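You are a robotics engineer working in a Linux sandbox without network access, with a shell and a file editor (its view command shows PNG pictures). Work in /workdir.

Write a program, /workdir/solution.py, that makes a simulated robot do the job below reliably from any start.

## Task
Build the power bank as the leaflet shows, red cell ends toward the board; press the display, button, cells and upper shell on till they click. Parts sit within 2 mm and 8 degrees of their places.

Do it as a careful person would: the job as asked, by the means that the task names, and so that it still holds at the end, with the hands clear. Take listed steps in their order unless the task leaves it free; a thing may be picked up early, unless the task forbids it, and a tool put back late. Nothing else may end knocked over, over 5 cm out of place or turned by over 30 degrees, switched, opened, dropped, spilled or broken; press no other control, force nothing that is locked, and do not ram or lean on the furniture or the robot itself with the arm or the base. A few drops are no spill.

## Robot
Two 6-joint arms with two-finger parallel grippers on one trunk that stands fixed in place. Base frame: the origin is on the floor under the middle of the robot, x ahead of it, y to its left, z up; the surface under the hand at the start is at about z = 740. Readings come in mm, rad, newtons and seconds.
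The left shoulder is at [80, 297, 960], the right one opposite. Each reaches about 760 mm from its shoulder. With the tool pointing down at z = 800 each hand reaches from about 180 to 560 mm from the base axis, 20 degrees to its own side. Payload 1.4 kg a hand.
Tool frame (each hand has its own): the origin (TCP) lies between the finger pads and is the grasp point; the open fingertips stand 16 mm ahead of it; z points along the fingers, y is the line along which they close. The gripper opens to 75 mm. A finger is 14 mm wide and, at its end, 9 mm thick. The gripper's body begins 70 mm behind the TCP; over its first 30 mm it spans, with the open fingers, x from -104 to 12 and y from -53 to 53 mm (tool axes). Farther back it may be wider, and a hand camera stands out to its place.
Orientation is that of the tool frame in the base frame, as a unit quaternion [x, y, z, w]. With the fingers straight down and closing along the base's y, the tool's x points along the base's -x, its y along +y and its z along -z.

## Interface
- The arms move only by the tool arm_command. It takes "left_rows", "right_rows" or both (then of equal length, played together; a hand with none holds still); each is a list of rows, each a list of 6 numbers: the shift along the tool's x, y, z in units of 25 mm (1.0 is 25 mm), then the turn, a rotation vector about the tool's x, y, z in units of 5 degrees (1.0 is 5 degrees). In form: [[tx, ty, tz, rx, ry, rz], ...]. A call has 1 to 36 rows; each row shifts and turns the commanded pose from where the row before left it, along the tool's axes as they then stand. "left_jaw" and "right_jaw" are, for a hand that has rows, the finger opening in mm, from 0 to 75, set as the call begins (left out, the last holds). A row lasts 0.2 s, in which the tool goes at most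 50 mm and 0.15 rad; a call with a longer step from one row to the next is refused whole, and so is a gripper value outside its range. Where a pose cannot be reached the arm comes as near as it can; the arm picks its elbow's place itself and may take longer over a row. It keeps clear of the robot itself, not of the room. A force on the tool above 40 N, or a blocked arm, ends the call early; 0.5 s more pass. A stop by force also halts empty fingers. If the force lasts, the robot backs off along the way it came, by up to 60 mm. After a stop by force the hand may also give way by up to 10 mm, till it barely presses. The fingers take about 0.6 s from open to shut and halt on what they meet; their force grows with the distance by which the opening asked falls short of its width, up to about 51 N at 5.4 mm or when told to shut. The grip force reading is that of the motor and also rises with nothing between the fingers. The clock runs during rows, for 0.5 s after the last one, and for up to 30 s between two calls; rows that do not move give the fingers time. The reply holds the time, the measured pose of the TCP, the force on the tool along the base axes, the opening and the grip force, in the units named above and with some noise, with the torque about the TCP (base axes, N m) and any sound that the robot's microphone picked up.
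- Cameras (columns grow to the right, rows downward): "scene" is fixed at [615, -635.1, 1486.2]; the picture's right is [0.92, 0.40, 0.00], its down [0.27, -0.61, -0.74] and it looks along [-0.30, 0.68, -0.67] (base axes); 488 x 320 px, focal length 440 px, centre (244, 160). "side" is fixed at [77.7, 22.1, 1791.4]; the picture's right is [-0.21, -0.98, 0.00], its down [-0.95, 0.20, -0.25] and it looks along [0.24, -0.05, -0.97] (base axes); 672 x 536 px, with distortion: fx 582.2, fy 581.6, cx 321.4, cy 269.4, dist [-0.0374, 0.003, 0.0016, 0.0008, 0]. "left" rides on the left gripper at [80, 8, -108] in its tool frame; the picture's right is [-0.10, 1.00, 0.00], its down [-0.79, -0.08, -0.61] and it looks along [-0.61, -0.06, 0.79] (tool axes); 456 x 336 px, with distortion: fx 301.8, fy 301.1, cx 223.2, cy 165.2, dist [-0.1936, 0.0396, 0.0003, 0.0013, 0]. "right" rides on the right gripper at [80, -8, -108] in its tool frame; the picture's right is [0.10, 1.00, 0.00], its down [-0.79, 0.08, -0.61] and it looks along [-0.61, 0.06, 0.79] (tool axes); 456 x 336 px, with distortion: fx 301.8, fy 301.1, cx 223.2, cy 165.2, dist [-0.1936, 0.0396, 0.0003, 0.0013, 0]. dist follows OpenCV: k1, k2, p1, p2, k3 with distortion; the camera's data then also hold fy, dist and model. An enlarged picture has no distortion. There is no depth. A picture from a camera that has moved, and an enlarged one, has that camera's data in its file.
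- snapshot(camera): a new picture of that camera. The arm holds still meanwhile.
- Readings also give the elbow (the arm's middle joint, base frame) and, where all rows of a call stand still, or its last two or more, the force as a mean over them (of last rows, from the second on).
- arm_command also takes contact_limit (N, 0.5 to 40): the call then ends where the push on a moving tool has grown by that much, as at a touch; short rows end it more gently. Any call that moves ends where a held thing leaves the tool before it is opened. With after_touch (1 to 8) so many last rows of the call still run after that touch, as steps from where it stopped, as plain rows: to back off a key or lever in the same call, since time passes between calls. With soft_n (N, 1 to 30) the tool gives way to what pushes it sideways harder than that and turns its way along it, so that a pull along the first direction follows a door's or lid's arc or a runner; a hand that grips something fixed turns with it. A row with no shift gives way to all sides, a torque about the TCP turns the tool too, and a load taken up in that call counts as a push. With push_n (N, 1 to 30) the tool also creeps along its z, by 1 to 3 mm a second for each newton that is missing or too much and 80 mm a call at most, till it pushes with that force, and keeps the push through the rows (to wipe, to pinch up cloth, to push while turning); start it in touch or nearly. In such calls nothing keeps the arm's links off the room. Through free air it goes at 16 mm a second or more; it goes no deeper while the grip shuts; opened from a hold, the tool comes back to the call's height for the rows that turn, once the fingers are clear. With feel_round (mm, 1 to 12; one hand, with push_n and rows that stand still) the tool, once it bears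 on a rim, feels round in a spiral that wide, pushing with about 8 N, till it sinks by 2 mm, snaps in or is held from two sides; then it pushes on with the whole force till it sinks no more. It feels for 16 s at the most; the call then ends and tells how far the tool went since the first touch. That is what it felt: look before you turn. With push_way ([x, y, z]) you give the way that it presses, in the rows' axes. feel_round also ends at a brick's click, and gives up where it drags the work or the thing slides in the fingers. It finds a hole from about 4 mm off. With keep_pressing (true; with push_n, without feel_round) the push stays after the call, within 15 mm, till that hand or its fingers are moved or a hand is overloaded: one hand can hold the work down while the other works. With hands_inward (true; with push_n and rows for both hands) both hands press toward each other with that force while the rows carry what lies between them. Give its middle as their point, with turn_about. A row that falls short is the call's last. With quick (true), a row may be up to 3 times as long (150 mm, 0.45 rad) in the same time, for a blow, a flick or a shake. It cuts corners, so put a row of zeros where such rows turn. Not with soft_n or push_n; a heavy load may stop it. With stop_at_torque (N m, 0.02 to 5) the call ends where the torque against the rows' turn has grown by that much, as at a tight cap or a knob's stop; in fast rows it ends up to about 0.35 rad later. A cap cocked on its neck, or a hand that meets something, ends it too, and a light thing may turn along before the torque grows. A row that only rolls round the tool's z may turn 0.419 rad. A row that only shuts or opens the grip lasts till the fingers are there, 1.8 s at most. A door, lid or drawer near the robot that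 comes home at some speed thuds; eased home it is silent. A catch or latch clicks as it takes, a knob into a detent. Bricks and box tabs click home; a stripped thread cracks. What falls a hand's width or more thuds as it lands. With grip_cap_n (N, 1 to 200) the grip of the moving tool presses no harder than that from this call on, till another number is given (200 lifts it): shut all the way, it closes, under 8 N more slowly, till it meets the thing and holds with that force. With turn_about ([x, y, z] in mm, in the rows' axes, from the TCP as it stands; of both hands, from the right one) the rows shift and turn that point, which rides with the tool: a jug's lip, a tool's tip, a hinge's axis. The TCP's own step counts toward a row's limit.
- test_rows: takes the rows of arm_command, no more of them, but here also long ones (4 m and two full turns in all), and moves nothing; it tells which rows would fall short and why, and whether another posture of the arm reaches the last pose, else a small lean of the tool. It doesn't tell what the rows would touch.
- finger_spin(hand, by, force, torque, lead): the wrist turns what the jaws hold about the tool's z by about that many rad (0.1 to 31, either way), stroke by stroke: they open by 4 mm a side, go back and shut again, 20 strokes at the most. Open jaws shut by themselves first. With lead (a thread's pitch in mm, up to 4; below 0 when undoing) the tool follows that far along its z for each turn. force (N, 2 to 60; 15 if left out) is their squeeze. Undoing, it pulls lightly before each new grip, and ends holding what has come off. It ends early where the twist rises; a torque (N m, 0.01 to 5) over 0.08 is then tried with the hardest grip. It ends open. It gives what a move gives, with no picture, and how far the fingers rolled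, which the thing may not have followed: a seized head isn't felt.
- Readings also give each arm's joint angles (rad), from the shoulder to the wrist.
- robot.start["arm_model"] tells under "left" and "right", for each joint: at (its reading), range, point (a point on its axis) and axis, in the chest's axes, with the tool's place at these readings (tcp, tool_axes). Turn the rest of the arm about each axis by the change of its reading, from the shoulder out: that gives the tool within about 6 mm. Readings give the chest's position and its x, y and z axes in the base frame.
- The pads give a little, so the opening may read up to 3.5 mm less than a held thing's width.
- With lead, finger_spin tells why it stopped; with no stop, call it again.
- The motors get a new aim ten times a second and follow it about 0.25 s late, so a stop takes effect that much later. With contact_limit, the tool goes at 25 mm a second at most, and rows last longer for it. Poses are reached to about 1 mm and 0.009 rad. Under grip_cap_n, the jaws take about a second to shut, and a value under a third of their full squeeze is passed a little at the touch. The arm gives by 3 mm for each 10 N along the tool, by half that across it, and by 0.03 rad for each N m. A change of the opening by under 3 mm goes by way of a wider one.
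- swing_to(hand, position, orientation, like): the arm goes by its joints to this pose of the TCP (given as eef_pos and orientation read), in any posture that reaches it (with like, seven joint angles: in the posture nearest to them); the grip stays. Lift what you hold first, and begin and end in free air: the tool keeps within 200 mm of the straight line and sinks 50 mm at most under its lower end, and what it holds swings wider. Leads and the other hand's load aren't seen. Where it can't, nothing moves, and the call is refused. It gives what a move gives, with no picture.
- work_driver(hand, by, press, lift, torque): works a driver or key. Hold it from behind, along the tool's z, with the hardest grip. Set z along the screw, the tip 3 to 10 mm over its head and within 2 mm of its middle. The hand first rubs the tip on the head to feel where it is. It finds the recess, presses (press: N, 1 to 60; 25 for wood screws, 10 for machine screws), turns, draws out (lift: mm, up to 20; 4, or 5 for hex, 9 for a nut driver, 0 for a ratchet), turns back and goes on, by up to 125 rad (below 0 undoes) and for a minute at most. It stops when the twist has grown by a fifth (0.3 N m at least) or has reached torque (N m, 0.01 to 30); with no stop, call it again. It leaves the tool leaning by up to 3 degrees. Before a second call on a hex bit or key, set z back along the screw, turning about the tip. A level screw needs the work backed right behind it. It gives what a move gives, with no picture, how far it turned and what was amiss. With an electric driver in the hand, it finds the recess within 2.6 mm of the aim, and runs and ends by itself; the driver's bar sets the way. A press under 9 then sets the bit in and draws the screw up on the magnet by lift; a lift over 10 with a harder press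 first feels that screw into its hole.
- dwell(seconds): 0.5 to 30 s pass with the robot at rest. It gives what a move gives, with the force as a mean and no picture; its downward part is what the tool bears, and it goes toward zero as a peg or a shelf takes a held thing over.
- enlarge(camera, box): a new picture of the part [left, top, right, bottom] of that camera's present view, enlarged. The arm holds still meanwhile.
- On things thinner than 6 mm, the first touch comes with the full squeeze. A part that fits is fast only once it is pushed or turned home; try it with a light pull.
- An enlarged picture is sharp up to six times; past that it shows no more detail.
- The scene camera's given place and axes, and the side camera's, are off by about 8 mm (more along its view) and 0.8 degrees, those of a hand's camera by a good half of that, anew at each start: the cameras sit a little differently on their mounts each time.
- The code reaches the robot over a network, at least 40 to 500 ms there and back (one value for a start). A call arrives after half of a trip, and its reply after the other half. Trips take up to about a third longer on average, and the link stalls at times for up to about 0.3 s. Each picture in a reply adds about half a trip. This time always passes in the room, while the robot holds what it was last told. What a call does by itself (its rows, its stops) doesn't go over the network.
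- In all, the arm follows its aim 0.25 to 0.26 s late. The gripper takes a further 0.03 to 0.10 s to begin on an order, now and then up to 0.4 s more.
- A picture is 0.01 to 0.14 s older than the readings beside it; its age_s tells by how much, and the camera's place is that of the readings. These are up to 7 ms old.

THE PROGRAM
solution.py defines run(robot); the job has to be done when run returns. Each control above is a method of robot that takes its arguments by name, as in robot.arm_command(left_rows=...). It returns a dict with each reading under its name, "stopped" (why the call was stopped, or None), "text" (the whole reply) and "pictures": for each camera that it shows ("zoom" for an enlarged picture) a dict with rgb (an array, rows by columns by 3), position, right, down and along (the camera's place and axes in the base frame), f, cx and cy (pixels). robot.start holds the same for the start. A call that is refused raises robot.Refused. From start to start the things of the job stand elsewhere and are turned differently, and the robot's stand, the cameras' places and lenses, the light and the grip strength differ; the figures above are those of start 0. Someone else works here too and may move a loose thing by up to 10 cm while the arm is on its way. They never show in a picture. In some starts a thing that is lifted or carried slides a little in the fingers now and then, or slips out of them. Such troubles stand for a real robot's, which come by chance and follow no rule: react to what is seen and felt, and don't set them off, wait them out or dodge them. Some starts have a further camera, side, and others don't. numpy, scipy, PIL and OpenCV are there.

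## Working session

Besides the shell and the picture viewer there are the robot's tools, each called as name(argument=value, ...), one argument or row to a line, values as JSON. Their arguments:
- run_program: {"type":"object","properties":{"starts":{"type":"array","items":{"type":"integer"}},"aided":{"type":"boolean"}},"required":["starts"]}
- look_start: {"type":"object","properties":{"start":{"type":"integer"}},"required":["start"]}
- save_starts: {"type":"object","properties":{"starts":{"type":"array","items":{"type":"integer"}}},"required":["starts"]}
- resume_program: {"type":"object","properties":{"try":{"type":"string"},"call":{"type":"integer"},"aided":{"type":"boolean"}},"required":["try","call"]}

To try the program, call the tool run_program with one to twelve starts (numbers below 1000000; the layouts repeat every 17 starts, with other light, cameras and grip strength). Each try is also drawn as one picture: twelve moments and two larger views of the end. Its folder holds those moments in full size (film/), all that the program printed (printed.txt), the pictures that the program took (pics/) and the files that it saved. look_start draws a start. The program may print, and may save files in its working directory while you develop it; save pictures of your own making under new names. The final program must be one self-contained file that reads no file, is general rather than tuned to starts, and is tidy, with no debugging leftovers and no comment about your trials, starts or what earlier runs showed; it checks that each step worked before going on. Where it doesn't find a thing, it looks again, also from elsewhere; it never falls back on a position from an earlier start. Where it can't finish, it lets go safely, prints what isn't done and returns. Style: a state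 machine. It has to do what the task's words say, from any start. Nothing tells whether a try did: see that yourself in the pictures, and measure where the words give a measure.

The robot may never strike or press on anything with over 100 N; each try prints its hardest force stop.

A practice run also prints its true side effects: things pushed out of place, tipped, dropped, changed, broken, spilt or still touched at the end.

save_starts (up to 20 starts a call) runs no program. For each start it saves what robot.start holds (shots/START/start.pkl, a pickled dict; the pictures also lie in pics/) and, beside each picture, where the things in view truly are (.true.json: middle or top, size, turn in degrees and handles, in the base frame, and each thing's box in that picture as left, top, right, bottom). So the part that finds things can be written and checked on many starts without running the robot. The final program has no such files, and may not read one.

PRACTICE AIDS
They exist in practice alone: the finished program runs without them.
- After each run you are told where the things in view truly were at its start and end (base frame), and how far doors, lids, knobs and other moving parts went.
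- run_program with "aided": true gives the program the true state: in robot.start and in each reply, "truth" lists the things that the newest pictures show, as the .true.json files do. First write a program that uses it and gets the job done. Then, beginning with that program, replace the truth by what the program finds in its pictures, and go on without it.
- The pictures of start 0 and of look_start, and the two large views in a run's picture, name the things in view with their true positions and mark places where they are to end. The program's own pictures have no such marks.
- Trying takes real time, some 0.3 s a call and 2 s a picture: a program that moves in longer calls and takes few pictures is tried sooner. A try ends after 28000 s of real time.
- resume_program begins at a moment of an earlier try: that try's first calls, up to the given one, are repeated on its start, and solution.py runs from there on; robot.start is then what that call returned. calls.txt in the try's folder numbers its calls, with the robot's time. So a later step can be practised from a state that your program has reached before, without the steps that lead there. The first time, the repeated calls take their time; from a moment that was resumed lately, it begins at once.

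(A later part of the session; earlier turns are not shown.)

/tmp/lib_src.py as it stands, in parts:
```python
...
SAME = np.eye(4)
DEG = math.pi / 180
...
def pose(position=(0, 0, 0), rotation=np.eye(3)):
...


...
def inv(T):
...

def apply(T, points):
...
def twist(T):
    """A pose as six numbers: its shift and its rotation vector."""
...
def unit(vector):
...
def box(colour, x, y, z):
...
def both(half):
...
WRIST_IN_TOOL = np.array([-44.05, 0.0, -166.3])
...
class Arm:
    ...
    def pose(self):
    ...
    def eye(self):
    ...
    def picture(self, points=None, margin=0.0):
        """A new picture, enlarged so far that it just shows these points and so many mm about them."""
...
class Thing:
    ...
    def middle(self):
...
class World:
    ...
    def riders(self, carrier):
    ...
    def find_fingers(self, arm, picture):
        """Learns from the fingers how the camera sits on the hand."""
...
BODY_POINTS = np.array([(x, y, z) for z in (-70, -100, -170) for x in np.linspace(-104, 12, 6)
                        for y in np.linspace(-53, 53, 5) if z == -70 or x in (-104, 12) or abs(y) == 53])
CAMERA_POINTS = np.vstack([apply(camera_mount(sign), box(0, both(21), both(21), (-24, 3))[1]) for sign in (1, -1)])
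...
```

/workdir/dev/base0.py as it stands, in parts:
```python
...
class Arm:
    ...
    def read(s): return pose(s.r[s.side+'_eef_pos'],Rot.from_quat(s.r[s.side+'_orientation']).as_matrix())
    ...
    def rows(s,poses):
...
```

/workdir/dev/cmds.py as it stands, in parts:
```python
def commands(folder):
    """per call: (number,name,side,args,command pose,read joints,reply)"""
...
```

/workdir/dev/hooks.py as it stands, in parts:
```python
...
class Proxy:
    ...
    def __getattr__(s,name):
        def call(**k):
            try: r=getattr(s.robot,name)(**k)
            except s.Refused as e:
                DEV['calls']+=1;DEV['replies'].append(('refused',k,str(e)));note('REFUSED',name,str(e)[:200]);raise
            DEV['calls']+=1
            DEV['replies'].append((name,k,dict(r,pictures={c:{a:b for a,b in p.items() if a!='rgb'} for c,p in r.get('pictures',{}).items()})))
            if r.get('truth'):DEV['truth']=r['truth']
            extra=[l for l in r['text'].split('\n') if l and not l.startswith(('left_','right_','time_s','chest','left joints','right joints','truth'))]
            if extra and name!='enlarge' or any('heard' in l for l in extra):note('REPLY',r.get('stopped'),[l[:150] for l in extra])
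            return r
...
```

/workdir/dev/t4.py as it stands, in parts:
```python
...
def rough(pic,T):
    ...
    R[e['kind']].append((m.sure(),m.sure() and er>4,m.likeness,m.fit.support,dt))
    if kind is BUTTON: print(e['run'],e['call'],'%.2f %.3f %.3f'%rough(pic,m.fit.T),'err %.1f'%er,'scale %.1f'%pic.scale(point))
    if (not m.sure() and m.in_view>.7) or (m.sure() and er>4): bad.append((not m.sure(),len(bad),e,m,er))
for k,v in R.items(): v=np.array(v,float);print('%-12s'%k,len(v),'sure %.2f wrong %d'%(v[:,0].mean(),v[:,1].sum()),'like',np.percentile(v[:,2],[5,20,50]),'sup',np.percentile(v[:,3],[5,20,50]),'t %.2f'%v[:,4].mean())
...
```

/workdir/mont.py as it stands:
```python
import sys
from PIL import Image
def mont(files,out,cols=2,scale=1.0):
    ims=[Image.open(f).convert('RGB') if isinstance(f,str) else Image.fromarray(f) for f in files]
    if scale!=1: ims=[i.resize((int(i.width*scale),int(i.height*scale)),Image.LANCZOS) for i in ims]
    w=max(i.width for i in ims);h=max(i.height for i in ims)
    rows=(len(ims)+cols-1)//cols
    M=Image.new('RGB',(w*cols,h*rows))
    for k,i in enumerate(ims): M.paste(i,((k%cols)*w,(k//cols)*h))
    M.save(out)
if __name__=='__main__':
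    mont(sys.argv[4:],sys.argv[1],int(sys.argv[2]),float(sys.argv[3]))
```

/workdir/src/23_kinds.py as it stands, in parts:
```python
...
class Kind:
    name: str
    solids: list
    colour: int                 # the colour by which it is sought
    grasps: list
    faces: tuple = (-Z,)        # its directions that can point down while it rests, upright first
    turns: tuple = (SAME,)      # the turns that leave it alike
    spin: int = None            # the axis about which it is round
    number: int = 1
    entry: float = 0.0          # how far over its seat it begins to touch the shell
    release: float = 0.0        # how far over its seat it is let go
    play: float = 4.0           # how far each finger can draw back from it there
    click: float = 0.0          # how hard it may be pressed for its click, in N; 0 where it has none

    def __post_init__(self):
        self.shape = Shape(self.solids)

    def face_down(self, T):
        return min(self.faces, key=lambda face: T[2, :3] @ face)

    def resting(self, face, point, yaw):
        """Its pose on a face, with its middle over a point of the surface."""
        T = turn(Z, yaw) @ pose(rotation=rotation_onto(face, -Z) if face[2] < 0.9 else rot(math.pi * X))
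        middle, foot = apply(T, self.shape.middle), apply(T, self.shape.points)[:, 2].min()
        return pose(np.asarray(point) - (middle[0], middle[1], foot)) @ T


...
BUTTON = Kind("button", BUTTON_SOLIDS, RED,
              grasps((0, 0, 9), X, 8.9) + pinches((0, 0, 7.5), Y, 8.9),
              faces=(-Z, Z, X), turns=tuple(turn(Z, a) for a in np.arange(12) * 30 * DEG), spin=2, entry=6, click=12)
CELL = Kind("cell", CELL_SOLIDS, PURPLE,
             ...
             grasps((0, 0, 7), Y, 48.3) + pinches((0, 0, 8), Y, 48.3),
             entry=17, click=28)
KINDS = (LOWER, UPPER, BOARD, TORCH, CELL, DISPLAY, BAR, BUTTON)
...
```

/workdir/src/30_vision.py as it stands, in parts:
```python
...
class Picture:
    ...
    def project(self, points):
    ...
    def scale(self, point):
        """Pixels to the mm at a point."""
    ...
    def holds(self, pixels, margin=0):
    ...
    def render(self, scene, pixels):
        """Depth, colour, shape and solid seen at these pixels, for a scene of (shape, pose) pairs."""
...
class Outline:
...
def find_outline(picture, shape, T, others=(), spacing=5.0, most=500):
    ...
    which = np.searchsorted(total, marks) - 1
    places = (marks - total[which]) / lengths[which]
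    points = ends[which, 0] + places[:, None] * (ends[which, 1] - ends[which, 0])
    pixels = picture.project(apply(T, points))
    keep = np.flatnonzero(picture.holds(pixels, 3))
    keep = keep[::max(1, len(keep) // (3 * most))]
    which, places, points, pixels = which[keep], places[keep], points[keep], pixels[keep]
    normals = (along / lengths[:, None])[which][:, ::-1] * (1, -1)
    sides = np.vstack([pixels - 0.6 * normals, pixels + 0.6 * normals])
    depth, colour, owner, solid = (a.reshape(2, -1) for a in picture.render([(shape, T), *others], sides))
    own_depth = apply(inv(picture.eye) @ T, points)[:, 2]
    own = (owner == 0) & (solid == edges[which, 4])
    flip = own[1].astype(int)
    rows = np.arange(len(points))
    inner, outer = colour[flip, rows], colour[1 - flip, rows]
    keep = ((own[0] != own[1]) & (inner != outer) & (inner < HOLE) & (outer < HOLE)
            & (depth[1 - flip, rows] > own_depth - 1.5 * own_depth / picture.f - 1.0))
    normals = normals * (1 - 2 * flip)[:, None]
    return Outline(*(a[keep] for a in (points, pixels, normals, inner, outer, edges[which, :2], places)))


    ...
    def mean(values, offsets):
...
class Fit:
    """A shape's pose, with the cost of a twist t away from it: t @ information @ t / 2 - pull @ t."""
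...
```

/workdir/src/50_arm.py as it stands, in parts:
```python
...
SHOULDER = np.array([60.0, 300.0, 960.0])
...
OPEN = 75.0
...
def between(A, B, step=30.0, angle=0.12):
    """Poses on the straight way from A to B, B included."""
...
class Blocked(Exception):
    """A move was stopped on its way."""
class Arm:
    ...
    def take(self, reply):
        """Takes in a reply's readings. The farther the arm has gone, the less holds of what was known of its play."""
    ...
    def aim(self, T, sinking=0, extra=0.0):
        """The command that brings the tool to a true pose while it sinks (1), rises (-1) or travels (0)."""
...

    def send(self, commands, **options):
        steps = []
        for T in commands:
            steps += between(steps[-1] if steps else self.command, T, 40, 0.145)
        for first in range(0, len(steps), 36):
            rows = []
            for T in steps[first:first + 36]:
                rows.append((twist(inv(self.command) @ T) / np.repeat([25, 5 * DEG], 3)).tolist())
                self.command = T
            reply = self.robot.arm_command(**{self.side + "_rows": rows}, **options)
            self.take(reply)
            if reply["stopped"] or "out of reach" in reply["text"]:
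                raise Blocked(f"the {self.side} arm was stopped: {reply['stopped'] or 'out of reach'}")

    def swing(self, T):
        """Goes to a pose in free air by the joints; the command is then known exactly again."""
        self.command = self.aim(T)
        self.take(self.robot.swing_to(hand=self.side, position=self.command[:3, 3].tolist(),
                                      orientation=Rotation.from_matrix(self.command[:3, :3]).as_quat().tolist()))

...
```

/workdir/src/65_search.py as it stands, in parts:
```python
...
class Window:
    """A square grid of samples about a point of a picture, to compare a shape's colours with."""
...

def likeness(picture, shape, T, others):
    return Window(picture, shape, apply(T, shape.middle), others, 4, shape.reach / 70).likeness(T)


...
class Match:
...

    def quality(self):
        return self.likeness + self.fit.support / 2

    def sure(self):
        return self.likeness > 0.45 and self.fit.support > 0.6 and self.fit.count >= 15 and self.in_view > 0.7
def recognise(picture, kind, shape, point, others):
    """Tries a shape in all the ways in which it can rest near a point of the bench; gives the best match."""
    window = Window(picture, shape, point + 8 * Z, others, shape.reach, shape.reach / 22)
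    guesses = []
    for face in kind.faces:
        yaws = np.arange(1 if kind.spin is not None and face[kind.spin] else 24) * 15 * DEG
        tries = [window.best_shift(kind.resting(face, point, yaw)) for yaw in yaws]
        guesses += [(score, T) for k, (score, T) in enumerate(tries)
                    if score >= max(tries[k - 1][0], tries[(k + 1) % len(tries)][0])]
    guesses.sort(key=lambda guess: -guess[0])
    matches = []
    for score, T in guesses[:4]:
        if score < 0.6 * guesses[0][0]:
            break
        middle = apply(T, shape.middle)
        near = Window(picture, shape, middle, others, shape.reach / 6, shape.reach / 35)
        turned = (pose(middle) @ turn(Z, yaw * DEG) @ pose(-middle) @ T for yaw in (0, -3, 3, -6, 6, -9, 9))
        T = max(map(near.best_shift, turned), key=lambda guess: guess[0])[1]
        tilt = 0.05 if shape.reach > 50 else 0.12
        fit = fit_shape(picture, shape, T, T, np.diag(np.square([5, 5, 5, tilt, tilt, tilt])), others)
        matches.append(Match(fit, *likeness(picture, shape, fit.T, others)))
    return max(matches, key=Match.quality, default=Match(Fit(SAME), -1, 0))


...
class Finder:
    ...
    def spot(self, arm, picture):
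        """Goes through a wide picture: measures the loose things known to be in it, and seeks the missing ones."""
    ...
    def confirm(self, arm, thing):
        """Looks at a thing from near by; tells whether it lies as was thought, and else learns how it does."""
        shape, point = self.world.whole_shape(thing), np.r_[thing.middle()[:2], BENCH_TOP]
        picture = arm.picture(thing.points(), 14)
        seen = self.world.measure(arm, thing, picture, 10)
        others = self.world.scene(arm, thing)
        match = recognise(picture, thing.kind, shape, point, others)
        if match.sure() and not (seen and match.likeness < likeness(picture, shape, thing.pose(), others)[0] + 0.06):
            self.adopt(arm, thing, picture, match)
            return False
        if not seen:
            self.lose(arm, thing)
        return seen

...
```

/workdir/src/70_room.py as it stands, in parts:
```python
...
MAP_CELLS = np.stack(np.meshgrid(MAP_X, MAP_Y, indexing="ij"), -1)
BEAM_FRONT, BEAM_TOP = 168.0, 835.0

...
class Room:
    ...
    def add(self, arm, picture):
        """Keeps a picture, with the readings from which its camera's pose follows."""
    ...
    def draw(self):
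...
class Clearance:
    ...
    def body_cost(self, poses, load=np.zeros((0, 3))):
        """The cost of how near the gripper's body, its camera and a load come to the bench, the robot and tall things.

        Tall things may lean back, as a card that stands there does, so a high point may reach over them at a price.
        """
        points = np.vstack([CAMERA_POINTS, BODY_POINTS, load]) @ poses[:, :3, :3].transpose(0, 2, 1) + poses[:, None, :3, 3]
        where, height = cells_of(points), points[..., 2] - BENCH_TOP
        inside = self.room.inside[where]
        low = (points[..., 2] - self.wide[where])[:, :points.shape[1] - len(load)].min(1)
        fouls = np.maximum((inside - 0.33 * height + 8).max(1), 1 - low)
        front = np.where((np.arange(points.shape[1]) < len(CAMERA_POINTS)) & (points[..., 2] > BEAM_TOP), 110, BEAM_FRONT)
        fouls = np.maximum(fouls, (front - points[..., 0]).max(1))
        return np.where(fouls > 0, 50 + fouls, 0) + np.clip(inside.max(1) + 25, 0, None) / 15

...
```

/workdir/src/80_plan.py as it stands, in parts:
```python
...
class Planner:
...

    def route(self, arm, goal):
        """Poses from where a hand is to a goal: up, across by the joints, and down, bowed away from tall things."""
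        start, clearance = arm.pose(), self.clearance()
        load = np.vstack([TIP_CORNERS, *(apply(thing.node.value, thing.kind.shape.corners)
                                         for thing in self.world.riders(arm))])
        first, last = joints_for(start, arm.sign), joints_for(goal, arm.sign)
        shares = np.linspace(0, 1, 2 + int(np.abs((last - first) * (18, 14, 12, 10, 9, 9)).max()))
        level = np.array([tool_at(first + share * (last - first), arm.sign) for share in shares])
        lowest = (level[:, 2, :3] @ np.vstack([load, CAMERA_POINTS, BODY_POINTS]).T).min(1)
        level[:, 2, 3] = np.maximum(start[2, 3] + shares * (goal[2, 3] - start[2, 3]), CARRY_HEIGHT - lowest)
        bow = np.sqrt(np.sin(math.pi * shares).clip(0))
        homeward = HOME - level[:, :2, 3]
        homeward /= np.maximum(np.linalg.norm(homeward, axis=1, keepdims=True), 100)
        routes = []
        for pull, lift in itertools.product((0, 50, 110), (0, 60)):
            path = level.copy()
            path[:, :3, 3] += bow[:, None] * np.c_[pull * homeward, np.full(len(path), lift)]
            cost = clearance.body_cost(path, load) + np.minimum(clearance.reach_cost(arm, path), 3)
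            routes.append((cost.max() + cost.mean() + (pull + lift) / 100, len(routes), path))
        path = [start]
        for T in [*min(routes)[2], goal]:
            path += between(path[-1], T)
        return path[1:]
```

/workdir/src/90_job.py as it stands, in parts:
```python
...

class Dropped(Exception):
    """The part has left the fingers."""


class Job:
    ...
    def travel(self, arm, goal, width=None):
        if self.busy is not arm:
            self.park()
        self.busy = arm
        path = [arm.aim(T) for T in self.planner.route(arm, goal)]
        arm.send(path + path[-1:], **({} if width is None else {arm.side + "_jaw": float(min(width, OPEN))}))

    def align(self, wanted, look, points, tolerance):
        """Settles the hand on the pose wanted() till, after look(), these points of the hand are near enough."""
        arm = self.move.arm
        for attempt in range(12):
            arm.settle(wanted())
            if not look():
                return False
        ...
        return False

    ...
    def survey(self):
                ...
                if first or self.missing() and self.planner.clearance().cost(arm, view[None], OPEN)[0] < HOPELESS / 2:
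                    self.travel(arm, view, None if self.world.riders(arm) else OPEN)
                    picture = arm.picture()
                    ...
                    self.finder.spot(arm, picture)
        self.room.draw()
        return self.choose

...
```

View /workdir/tmp/a.png

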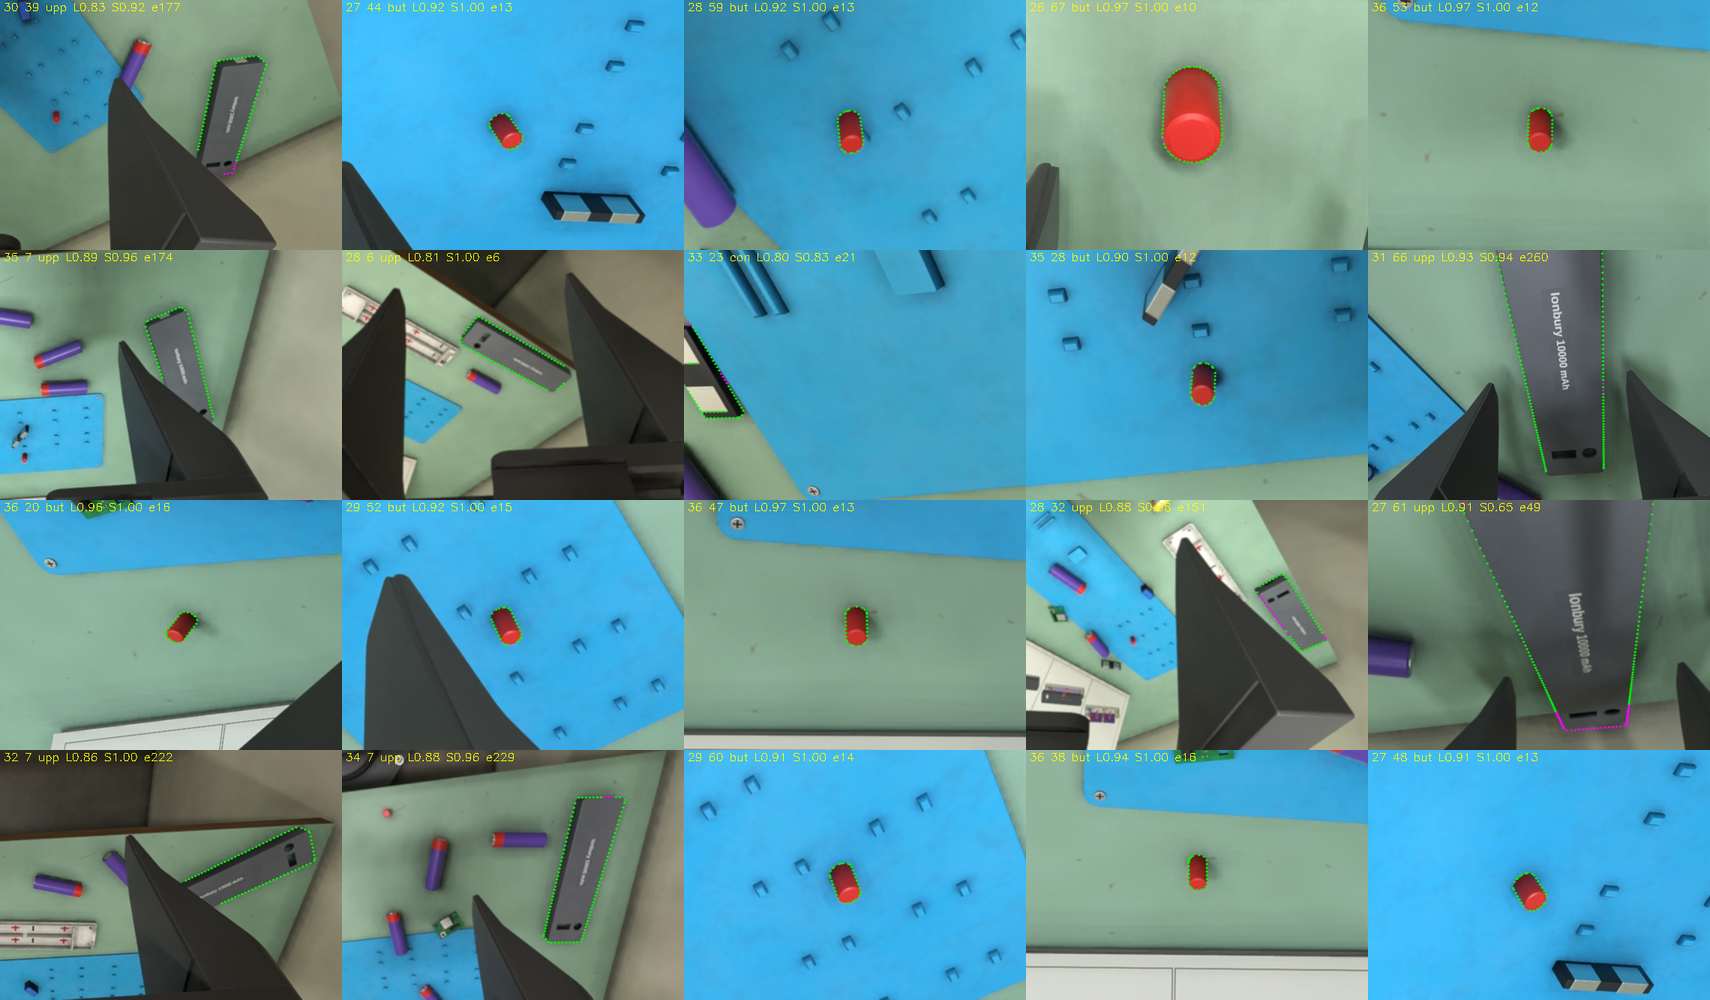

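```bash
cd /workdir && python3 - <<'EOF'
s=open('src/30_vision.py').read()
s=s.replace('''    sides = np.vstack([pixels - 0.6 * normals, pixels + 0.6 * normals])
    depth, colour, owner, solid = (a.reshape(2, -1) for a in picture.render([(shape, T), *others], sides))
''','''    sides = np.vstack([pixels + step * normals for step in (-0.6, 0.6, -2, 2)])
    depth, colour, owner, solid = (a.reshape(4, -1) for a in picture.render([(shape, T), *others], sides))
''')
s=s.replace('''(inner < HOLE) & (outer < HOLE)
            & (depth''','''(inner < HOLE) & (outer < HOLE) & (colour[:2] == colour[2:]).all(0)
            & (depth''')
open('src/30_vision.py','w').write(s)
s=open('src/23_kinds.py').read()
s=s.replace('''    number: int = 1
''','''    marks: tuple = ()           # round places on its top or its foot: middle, radius and whether it is a hole
    number: int = 1
''')
s=s.replace('''spin=2, entry=6, click=12)''','''spin=2,
              marks=(((0, 0, 15), 2.4, False), ((0, 0, 0), 2.4, True)), entry=6, click=12)''')
s=s.replace('''             entry=17, click=28)''','''             marks=(((69.3, 13, 16), 5.8, True), ((-69.3, -13, 16), 5.8, False)), entry=17, click=28)''')
open('src/23_kinds.py','w').write(s)
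s=open('src/65_search.py').read()
s=s.replace('''def likeness(picture, shape, T, others):
    return Window(picture, shape, apply(T, shape.middle), others, 4, shape.reach / 70).likeness(T)
''','''def mark_evidence(picture, T, others, middle, radius, hole):
    """From -1 to 1: whether a round hole, or a plain place, shows where it should; 0 where that is out of sight."""
    angles = np.arange(24) * 15 * DEG
    rings = np.array([0.2, 0.45, 0.7, 1.25, 1.5])[:, None, None] * np.c_[np.cos(angles), np.sin(angles), 0 * angles]
    points = apply(T, middle + radius * rings).reshape(-1, 3)
    pixels = picture.project(points)
    facing = unit(picture.eye[:3, 3] - apply(T, middle)) @ T[:3, 2] * (1 if middle[2] > 0 else -1)
    hidden = picture.render(others, pixels)[0] < apply(inv(picture.eye), points)[:, 2] - 3
    if facing * radius * picture.scale(points[0]) < 2 or facing < 0.25 or hidden.any() or not picture.holds(pixels).all():
        return 0.0
    tone = cv2.remap(picture.tone[..., 0], np.float32(pixels[None]), None, cv2.INTER_LINEAR).reshape(5, -1)
    off = np.abs(tone - np.median(tone[3:]))
    inside, rim = off[:3].mean(), off[3:].mean()
    return float(np.clip((inside - 1.5 * rim - 0.04 if hole else 0.1 - inside - rim) / 0.05, -1, 1))


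def likeness(picture, kind, shape, T, others):
    alike, in_view = Window(picture, shape, apply(T, shape.middle), others, 4, shape.reach / 70).likeness(T)
    return alike + 0.1 * sum(mark_evidence(picture, T, others, *mark) for mark in kind.marks), in_view
''')
s=s.replace("*likeness(picture, shape, fit.T, others)","*likeness(picture, kind, shape, fit.T, others)")
s=s.replace("likeness(picture, shape, thing.pose(), others)","likeness(picture, thing.kind, shape, thing.pose(), others)")
s=s.replace('''    for score, T in guesses[:4]:
        if score < 0.6 * guesses[0][0]:''','''    for score, T in guesses[:6]:
        if score < 0.7 * guesses[0][0]:''')
s=s.replace('''    return max(matches, key=Match.quality, default=Match(Fit(SAME), -1, 0))
''','''    return max(matches, default=Match(Fit(SAME), -1, 0),
               key=lambda match: match.likeness + match.fit.support / 2 + 0.03 * match.fit.T[2, 2])
''')
s=s.replace('''    def quality(self):
        return self.likeness + self.fit.support / 2

''','')
open('src/65_search.py','w').write(s)
s=open('dev/t4.py').read()
s=s.replace("""    if kind is BUTTON: print(e['run'],e['call'],'%.2f %.3f %.3f'%rough(pic,m.fit.T),'err %.1f'%er,'scale %.1f'%pic.scale(point))
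""","""    if kind is BUTTON and m.fit.T[2,2]<.7: er=20
    if kind.marks and len(sys.argv)>3: print(e['run'][9:],e['call'],e['kind'][:3],np.round([mark_evidence(pic,m.fit.T,others,*k) for k in kind.marks],1),'%.1f'%m.fit.T[2,2],'err %.1f'%er,end=' | ')
""")
open('dev/t4.py','w').write(s)
EOF
rm -f tmp/*; time python3 dev/t4.py '017*' 130 but upp
```

```text
26 7 upp [1. 1.] 1.0 err 1.1 | 26 46 but [1. 0.] 1.0 err 0.2 | 26 65 but [1. 0.] 1.0 err 0.1 | 26 67 but [1. 0.] 1.0 err 0.1 | 26 75 upp [ 0.  -0.9] 1.0 err 6.6 | 26 77 upp [0.  0.9] 1.0 err 3.6 | 27 7 upp [1. 1.] 1.0 err -1.0 | 27 22 but [1. 0.] 1.0 err 0.1 | 27 26 but [1. 0.] 1.0 err 0.1 | 27 44 but [1. 0.] 1.0 err 0.1 | 27 48 but [1. 0.] 1.0 err 0.2 | 27 59 upp [-1.  1.] 1.0 err 68.4 | 27 61 upp [1. 1.] 1.0 err 16.5 | 27 93 but [0.5 0. ] 1.0 err 0.1 | 27 95 but [0.6 0. ] 1.0 err 0.2 | 28 6 upp [1. 1.] 1.0 err 5.7 | 28 14 upp [1. 1.] 1.0 err 3.0 | 28 19 but [0.7 0. ] 1.0 err 0.1 | 28 22 upp [0.  0.6] 1.0 err 0.1 | 28 27 but [0.5 0. ] 1.0 err 0.1 | 28 32 upp [1. 1.] 1.0 err 1.0 | 28 38 but [0.3 0. ] 1.0 err 0.1 | 28 43 upp [1. 1.] 1.0 err 0.7 | 28 50 but [0.9 0. ] 1.0 err 0.1 | 28 59 but [1. 0.] 1.0 err 0.1 | 28 94 but [0.6 0. ] 1.0 err 0.2 | 28 96 but [0. 0.] -1.0 err 20.0 | 29 14 upp [1. 1.] 1.0 err 0.4 | 29 23 upp [1. 1.] 1.0 err 2.6 | 29 29 but [1. 0.] 1.0 err 0.1 | 29 45 upp [1. 1.] 1.0 err 0.7 | 29 52 but [0.9 0. ] 1.0 err 0.1 | 29 55 upp [1. 1.] 1.0 err 0.5 | 29 60 but [1. 0.] 1.0 err 0.1 | 29 88 upp [0. 1.] 1.0 err 4.1 | 29 90 upp [0.  0.9] 1.0 err 1.6 | 30 7 upp [0. 1.] 1.0 err 1.5 | 30 14 upp [1. 1.] 1.0 err -1.0 | 30 19 but [0.4 0. ] 1.0 err 0.2 | 30 22 upp [1. 1.] 1.0 err 13.5 | 30 24 but [0.3 0. ] 1.0 err 0.3 | 30 39 upp [1. 1.] 1.0 err 0.9 | 30 44 but [0.7 0. ] 1.0 err 0.2 | 30 47 upp [1. 1.] 1.0 err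 1.0 | 30 49 but [1. 0.] 1.0 err 0.1 | 31 7 upp [1. 1.] 1.0 err 2.9 | 31 19 but [1. 0.] 1.0 err 0.1 | 31 35 but [0.1 0. ] 1.0 err 0.3 | 31 64 upp [1. 0.] 1.0 err 2.2 | 31 66 upp [0.  0.5] 1.0 err 218.5 | 31 91 but [1. 0.] 1.0 err 0.1 | 31 93 but [1. 0.] 1.0 err 0.0 | 32 7 upp [1. 0.] 1.0 err 1.8 | 32 13 upp [0. 1.] 1.0 err 3.3 | 32 21 but [0.6 0. ] 1.0 err 0.0 | 32 31 but [0.9 0. ] 1.0 err 0.1 | 32 47 but [0. 0.] 1.0 err 0.1 | 32 56 but [0.4 0. ] 1.0 err 0.1 | 32 67 upp [-1.  0.] 1.0 err 3.4 | 32 69 upp [1. 0.] 1.0 err 2.4 | 33 7 upp [1. 1.] 1.0 err 2.7 | 33 16 but [0.6 0. ] 1.0 err 0.1 | 33 69 upp [1. 0.] 1.0 err 5.8 | 33 71 upp [1. 0.] 1.0 err 8.5 | 33 93 but [1. 0.] 1.0 err 0.0 | 33 95 but [0.5 0. ] 1.0 err 0.1 | 34 7 upp [1. 1.] 1.0 err 0.4 | 34 13 but [-0.3  0. ] 1.0 err -1.0 | 34 56 upp [1. 0.] 1.0 err 0.5 | 34 58 upp [0. 1.] 1.0 err 241.8 | 34 88 but [0.8 0. ] 1.0 err 0.1 | 34 90 but [0.4 0. ] 1.0 err 0.1 | 35 7 upp [0. 1.] 1.0 err 1.0 | 35 12 but [0. 0.] 1.0 err -1.0 | 35 15 upp [1. 0.] 1.0 err 0.2 | 35 21 but [1. 0.] 1.0 err 0.1 | 35 28 but [1. 0.] 1.0 err 0.1 | 35 46 but [0.5 0. ] 1.0 err 0.2 | 35 53 but [0.7 0. ] 1.0 err 0.1 | 35 60 upp [-1.  0.] 1.0 err 40.4 | 35 62 upp [0. 0.] 1.0 err 3.6 | 35 96 but [1. 0.] 1.0 err 0.0 | 35 98 but [1. 0.] 1.0 err 0.1 | 36 7 upp [1. 1.] 1.0 err 0.4 | 36 20 but [0.4 0. ] 1.0 err 0.1 | 36 25 but [0.6 0. ] 1.0 err 0.0 | 36 38 but [0.6 0. ] 1.0 err 0.1 | 36 47 but [1. 0.] 1.0 err 0.1 | 36 53 but [1. 0.] 1.0 err 0.1 | 36 78 but [1. 0.] 1.0 err 0.1 | 36 80 but [1. 0.] 1.0 err 0.2 | 36 87 upp [1. 0.] 1.0 err 0.7 | 36 89 upp [-1.  0.] 1.0 err 17.1 | 42 7 upp [1. 1.] 1.0 err 0.6 | 42 14 but [0. 1.] -0.0 err 20.0 | 42 22 but [0.  0.8] 0.0 err 20.0 | 42 28 but [0. 1.] -0.0 err 20.0 | 42 45 but [ 0. -1.] -0.0 err 20.0 | 42 51 but [ 0. -1.]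 -0.0 err 20.0 | 42 66 upp [0. 1.] 1.0 err 0.6 | 42 68 upp [ 0. -1.] 1.0 err 225.7 | 42 95 but [0. 0.] 0.0 err 20.0 | 42 97 but [0. 0.] 0.0 err 20.0 | upper shell  45 sure 0.60 wrong 4 like [0.8  0.96 1.01] sup [0.62 0.84 0.94] t 0.38
button       58 sure 0.98 wrong 1 like [0.84 0.93 0.98] sup [0.79 0.93 1.  ] t 0.53
13
real	0m58.705s
user	1m25.670s
sys	0m0.805s
```

View /workdir/tmp/a.png

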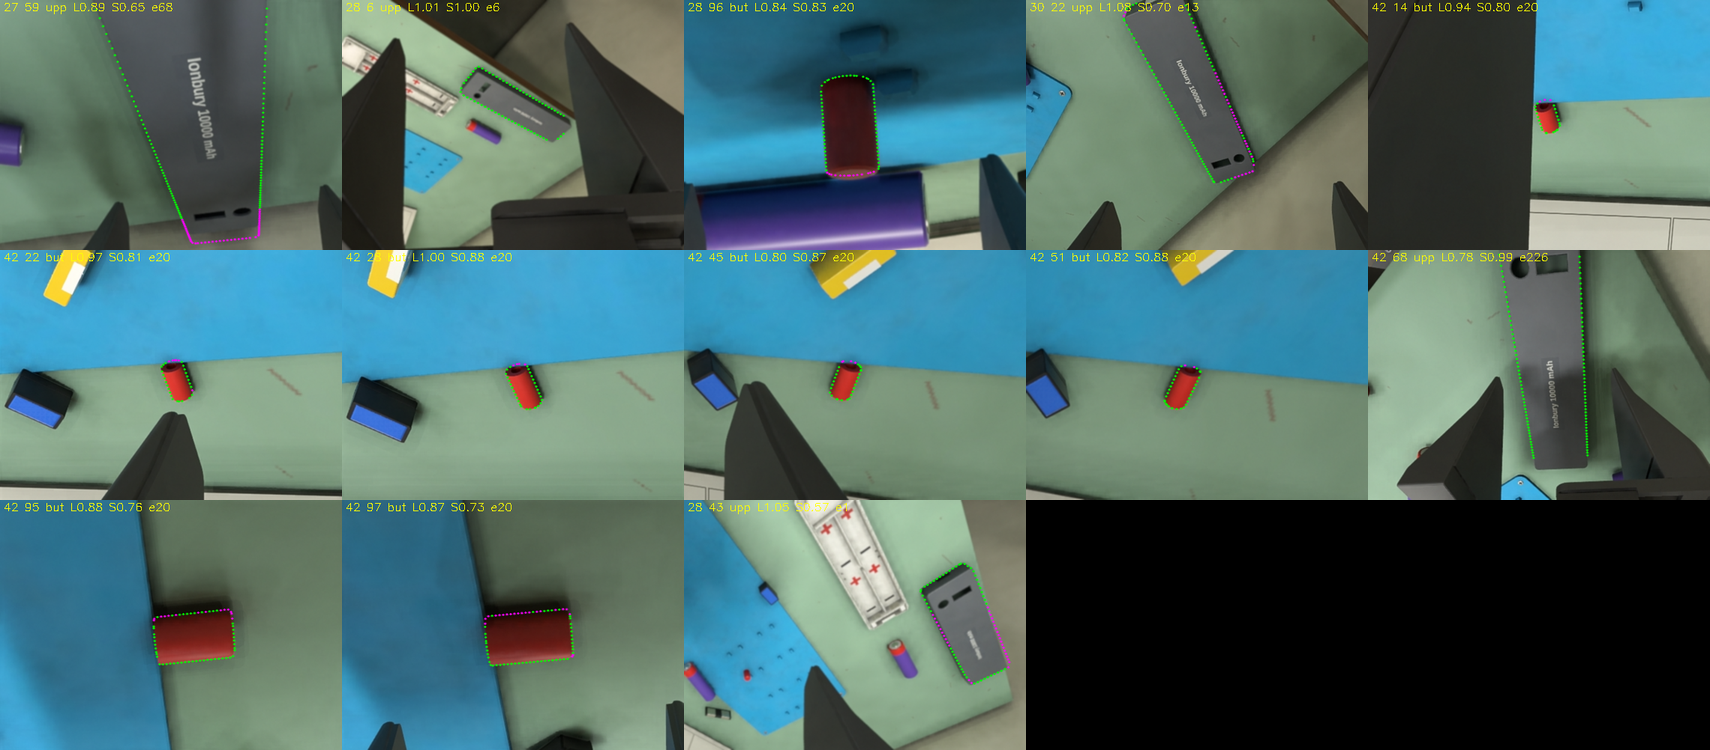

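```bash
cd /workdir && grep -v "  see\|  rec\|THING" runs/017_start30/notes.txt | cut -c1-330 | head -12; cat > dev/t5.py <<'EOF'
exec(open('dev/lib.py').read())
start,R=pickle.load(open(sys.argv[1]+'/replies.pkl','rb'))
for i in range(int(sys.argv[2]),int(sys.argv[3])):
    n,k,r=R[i]
    if n=='arm_command':
        side='left' if 'left_rows' in k else 'right';a=r[side+'_joint angles']
        print(i+1,n,side,len(k[side+'_rows']),r[side+'_eef_pos'],np.round(a,2),r[side+'_elbow'],r['stopped'],[l for l in r['text'].split('\n') if 'meet' in l or 'reach' in l])
    else: print(i+1,n)
EOF
python3 dev/t5.py runs/017_start30 50 66
```

```text
9 UNSEEN display 0.20 11 [0.6 1.8 0.2 | -0.0 -0.0 0.9]
14 UNSEEN upper shell 0.42 39 [1.5 -0.9 -1.0 | -0.2 0.0 1.0]
15 UNSEEN torch 0.00 0 [-1.3 -2.2 3.6 | -0.3 -0.0 0.2]
18 UNSEEN display 0.31 20 [1.1 1.4 1.0 | -0.2 -0.1 0.6]
33 UNSEEN cell 0.52 40 [0.2 -1.9 0.6 | -0.1 -0.1 0.8]
35 UNSEEN display 0.32 24 [-0.4 1.8 0.6 | -0.0 0.0 -0.1]
36 UNSEEN contact bar 0.39 32 [2.0 -0.4 0.4 | -0.0 0.1 -0.2]
42 UNSEEN cell 0.46 48 [-3.7 -3.4 -0.4 | -0.0 0.0 -0.1]
54 REPLY None ["right hand out of reach, approached as far as the arm can: row 10 (row 10: the arm would meet the robot's body; short by 8.0 mm and 0.017 rad)"]
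61 REPLY None ["right hand out of reach, approached as far as the arm can: row 10 (row 10: the arm would meet the robot's body; short by 10.0 mm and 0.017 rad)"]
68 REPLY None ["right hand out of reach, approached as far as the arm can: row 10 (row 10: the arm would meet the robot's body; short by 8.0 mm and 0.017 rad)"]
75 REPLY None ["right hand out of reach, approached as far as the arm can: row 10 (row 10: the arm would meet the robot's body; short by 7.0 mm and 0.017 rad)"]
51 enlarge
52 arm_command right 26 [322.8, -127.3, 784.3] [ 0.58  0.53  0.    1.98  0.59  1.53 -0.15] [188.1, -219.5, 1188.4] None []
53 enlarge
54 arm_command right 12 [224.0, -333.2, 797.2] [ 0.21  0.06  0.    2.65  0.5   1.75 -1.03] [96.8, -291.7, 1224.0] None ["right hand out of reach, approached as far as the arm can: row 10 (row 10: the arm would meet the robot's body; short by 8.0 mm and 0.017 rad)"]
55 arm_command right 5 [221.7, -335.4, 854.9] [ 0.2  -0.17  0.    2.54  0.83  1.75 -1.03] [36.2, -304.1, 1218.7] None []
56 swing_to
57 arm_command right 12 [327.9, -129.2, 814.7] [ 0.58  0.46  0.    1.94  0.68  1.54 -0.16] [176.1, -225.9, 1199.5] None []
58 enlarge
59 arm_command right 26 [324.7, -126.0, 783.5] [ 0.58  0.53  0.    1.97  0.59  1.53 -0.14] [189.2, -214.0, 1189.1] None []
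60 enlarge
61 arm_command right 12 [225.4, -332.9, 796.6] [ 0.21  0.07  0.    2.65  0.5   1.74 -1.02] [99.9, -290.0, 1223.4] None ["right hand out of reach, approached as far as the arm can: row 10 (row 10: the arm would meet the robot's body; short by 10.0 mm and 0.017 rad)"]
62 arm_command right 5 [220.8, -331.7, 854.1] [ 0.21 -0.16  0.    2.55  0.82  1.74 -1.02] [39.9, -306.4, 1220.1] None []
63 swing_to
64 arm_command right 12 [326.4, -127.7, 812.6] [ 0.58  0.46  0.    1.95  0.67  1.54 -0.15] [171.6, -226.4, 1196.2] None []
65 enlarge
66 arm_command right 26 [324.1, -125.4, 781.4] [ 0.58  0.53  0.    1.98  0.58  1.53 -0.14] [187.7, -217.6, 1186.8] None []
```

```bash
cd /workdir && cat > dev/t6.py <<'EOF'
exec(open('dev/lib.py').read())
start,R=pickle.load(open('runs/017_start30/replies.pkl','rb'))
for i in (53,60):
    r=R[i][2];T=pose(r['right_eef_pos'],Rotation.from_quat(r['right_orientation']).as_matrix());print(T)
    print(apply(T,CAMERA_POINTS[8:]));B=apply(T,BODY_POINTS);print(B[B[:,0].argsort()[:4]]);print(apply(T,WRIST_IN_TOOL))
EOF
python3 dev/t6.py; ls runs/014_start14; head -c 1500 runs/014_start14/printed.txt; cat dev/e5.py | head -20
```

```text
[[  -0.32   -0.95   -0.03  224.  ]
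 [  -0.93    0.32   -0.19 -333.2 ]
 [   0.19   -0.03   -0.98  797.2 ]
 [   0.      0.      0.      1.  ]]
[[ 222.57 -423.5   930.58]
 [ 225.66 -411.69  906.49]
 [ 230.94 -386.98  949.55]
 [ 234.03 -375.17  925.46]
 [ 181.69 -413.86  930.05]
 [ 184.79 -402.06  905.96]
 [ 190.06 -377.34  949.02]
 [ 193.15 -365.53  924.94]]
[[ 172.18 -314.18  866.52]
 [ 173.11 -308.6   895.98]
 [ 175.3  -295.58  964.73]
 [ 179.68 -292.65  862.21]]
[ 243.43 -261.4   952.32]
[[  -0.33   -0.94   -0.04  225.4 ]
 [  -0.93    0.33   -0.18 -332.9 ]
 [   0.19   -0.03   -0.98  796.6 ]
 [   0.      0.      0.      1.  ]]
[[ 224.01 -423.45  929.8 ]
 [ 227.07 -411.62  905.73]
 [ 232.62 -387.01  948.82]
 [ 235.68 -375.17  924.75]
 [ 183.18 -413.62  929.44]
 [ 186.24 -401.78  905.37]
 [ 191.78 -377.17  948.46]
 [ 194.85 -365.34  924.38]]
[[ 173.92 -313.76  866.14]
 [ 174.98 -308.25  895.61]
 [ 177.47 -295.37  964.37]
 [ 181.51 -292.27  861.84]]
[ 245.72 -261.5   951.79]
calls.txt
film
film.png
log.pkl
pics
printed.txt
solution.py
def swing(a,T):
    a.r=a.robot.swing_to(hand=a.side,position=[float(x) for x in T[:3,3]],orientation=[float(x) for x in Rot.from_matrix(T[:3,:3]).as_quat()]);a.cmd=T
    LOG.append(('move',a.side,a.cmd.copy(),plain(a.r)))
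def run(robot):
  try:
    A={s:Arm(robot,s) for s in('left','right')}
    LOG.append(('start',None,robot.start['truth']))
    for a in A.values(): swing(a,down([240,270*a.sg,1010],0))
    for a in A.values():
        for k,(x,y,z,t) in enumerate([(265,170,1000,2),(460,170,1000,-16)]):
            a.play(a.jline(down([x,y*a.sg,z],0,t)))
            a.zoom([0,0,456,336],'full')
            for u in(0,114,228): a.zoom([u,0,u+228,168],'tile')
            if k==0: a.zoom([115,100,335,262],'fing')
        a.play(a.jline(down([240,270*a.sg,1010],0)))
  finally: save()
```

```bash
cd /workdir && python3 - <<'EOF'
s=open('src/50_arm.py').read()
old=s[s.index("    def send(self, commands"):s.index("    def swing(self, T)")]
new='''    def rows(self, commands):
        steps = [twist(inv(A) @ B) for A, B in zip([self.command, *commands], commands)]
        return {self.side + "_rows": (steps / np.repeat([25, 5 * DEG], 3)).tolist()}

    def can_follow(self, commands):
        some = commands[::-1 - len(commands) // 36][::-1]
        return "every row is in reach" in self.robot.test_rows(**self.rows(some))["text"]

    def send(self, commands, **options):
        steps = []
        for T in commands:
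            steps += between(steps[-1] if steps else self.command, T, 40, 0.145)
        for first in range(0, len(steps), 36):
            some = steps[first:first + 36]
            reply = self.robot.arm_command(**self.rows(some), **options)
            self.command = some[-1]
            self.take(reply)
            if reply["stopped"] or "out of reach" in reply["text"]:
                raise Blocked(f"the {self.side} arm was stopped: {reply['stopped'] or 'out of reach'}")

'''
s=s.replace(old,new)
open('src/50_arm.py','w').write(s)
s=open('src/70_room.py').read()
s=s.replace("BEAM_FRONT, BEAM_TOP = 168.0, 835.0","BEAM_FRONT, BEAM_TOP, COLUMN_RADIUS = 168.0, 835.0, 122.0")
s=s.replace('''        fouls = np.maximum(fouls, (front - points[..., 0]).max(1))
''','''        column = np.hypot(points[..., 0] - SHOULDER[0], np.abs(points[..., 1]) - SHOULDER[1])[:, len(CAMERA_POINTS):]
        fouls = np.max([fouls, (front - points[..., 0]).max(1), COLUMN_RADIUS - column.min(1)], 0)
''')
open('src/70_room.py','w').write(s)
s=open('src/80_plan.py').read()
s=s.replace('''    def route(self, arm, goal):
        """Poses from where a hand is to a goal: up, across by the joints, and down, bowed away from tall things."""''','''    def routes(self, arm, goal):
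        """Ways from where a hand is to a goal, the best first: up, across by the joints, and down; some of them bowed."""''')
s=s.replace('''        path = [start]
        for T in [*min(routes)[2], goal]:
            path += between(path[-1], T)
        return path[1:]
''','''        for _, _, path in sorted(routes):
            yield [T for A, B in zip([start, *path], [*path, goal]) for T in between(A, B)]
''')
open('src/80_plan.py','w').write(s)
s=open('src/90_job.py').read()
s=s.replace('''        path = [arm.aim(T) for T in self.planner.route(arm, goal)]
        arm.send(path + path[-1:], **({} if width is None else {arm.side + "_jaw": float(min(width, OPEN))}))
''','''        ways = ([arm.aim(T) for T in route] for route in self.planner.routes(arm, goal))
        way = next(filter(arm.can_follow, ways), None)
        if way is None:
            raise NoWay(f"the {arm.side} arm finds no way")
        arm.send(way + way[-1:], **({} if width is None else {arm.side + "_jaw": float(min(width, OPEN))}))
''')
s=s.replace('''class Dropped(Exception):
''','''class NoWay(Blocked):
    """A move was not begun, as the arm could not have followed it."""


class Dropped(Exception):
''')
old=s[s.index("                    self.travel(arm, view, None"):s.index("        self.room.draw()")]
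s=s.replace(old,'''                    with contextlib.suppress(NoWay):
                        self.look_from(arm, view)
''')
s=s.replace('''    def align(self, wanted''','''    def look_from(self, arm, view):
        self.travel(arm, view, None if self.world.riders(arm) else OPEN)
        picture = arm.picture()
        if not arm.knows_fingers and not self.world.riders(arm):
            self.world.find_fingers(arm, picture)
            tips = apply(arm.pose(), box(0, (0, 6), both(42), (-14, 16))[1])
            arm.knows_fingers = self.world.find_fingers(arm, arm.picture(tips, 3))
        self.room.add(arm, picture)
        self.finder.spot(arm, picture)

    def align(self, wanted''')
open('src/90_job.py','w').write(s)
s=open('src/65_search.py').read()
s=s.replace('''        if match.sure() and not (seen and match.likeness < likeness(picture, thing.kind, shape, thing.pose(), others)[0] + 0.06):
''','''        before = likeness(picture, thing.kind, shape, thing.pose(), others)[0]
        if match.sure() and (not seen or match.likeness > before + 0.06 and match.in_view > 0.95):
''')
open('src/65_search.py','w').write(s)
s=open('dev/hooks.py').read()
s=s.replace("if extra and name!='enlarge' or","if extra and name!='enlarge' and 'every row is in' not in r['text'] or")
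open('dev/hooks.py','w').write(s)
EOF
python3 dev/build.py dev/hooks.py; grep -n "inside\b.*Window\|def likeness" -n src/65_search.py
```

```text
41:    def likeness(self, T):
68:def likeness(picture, kind, shape, T, others):
```

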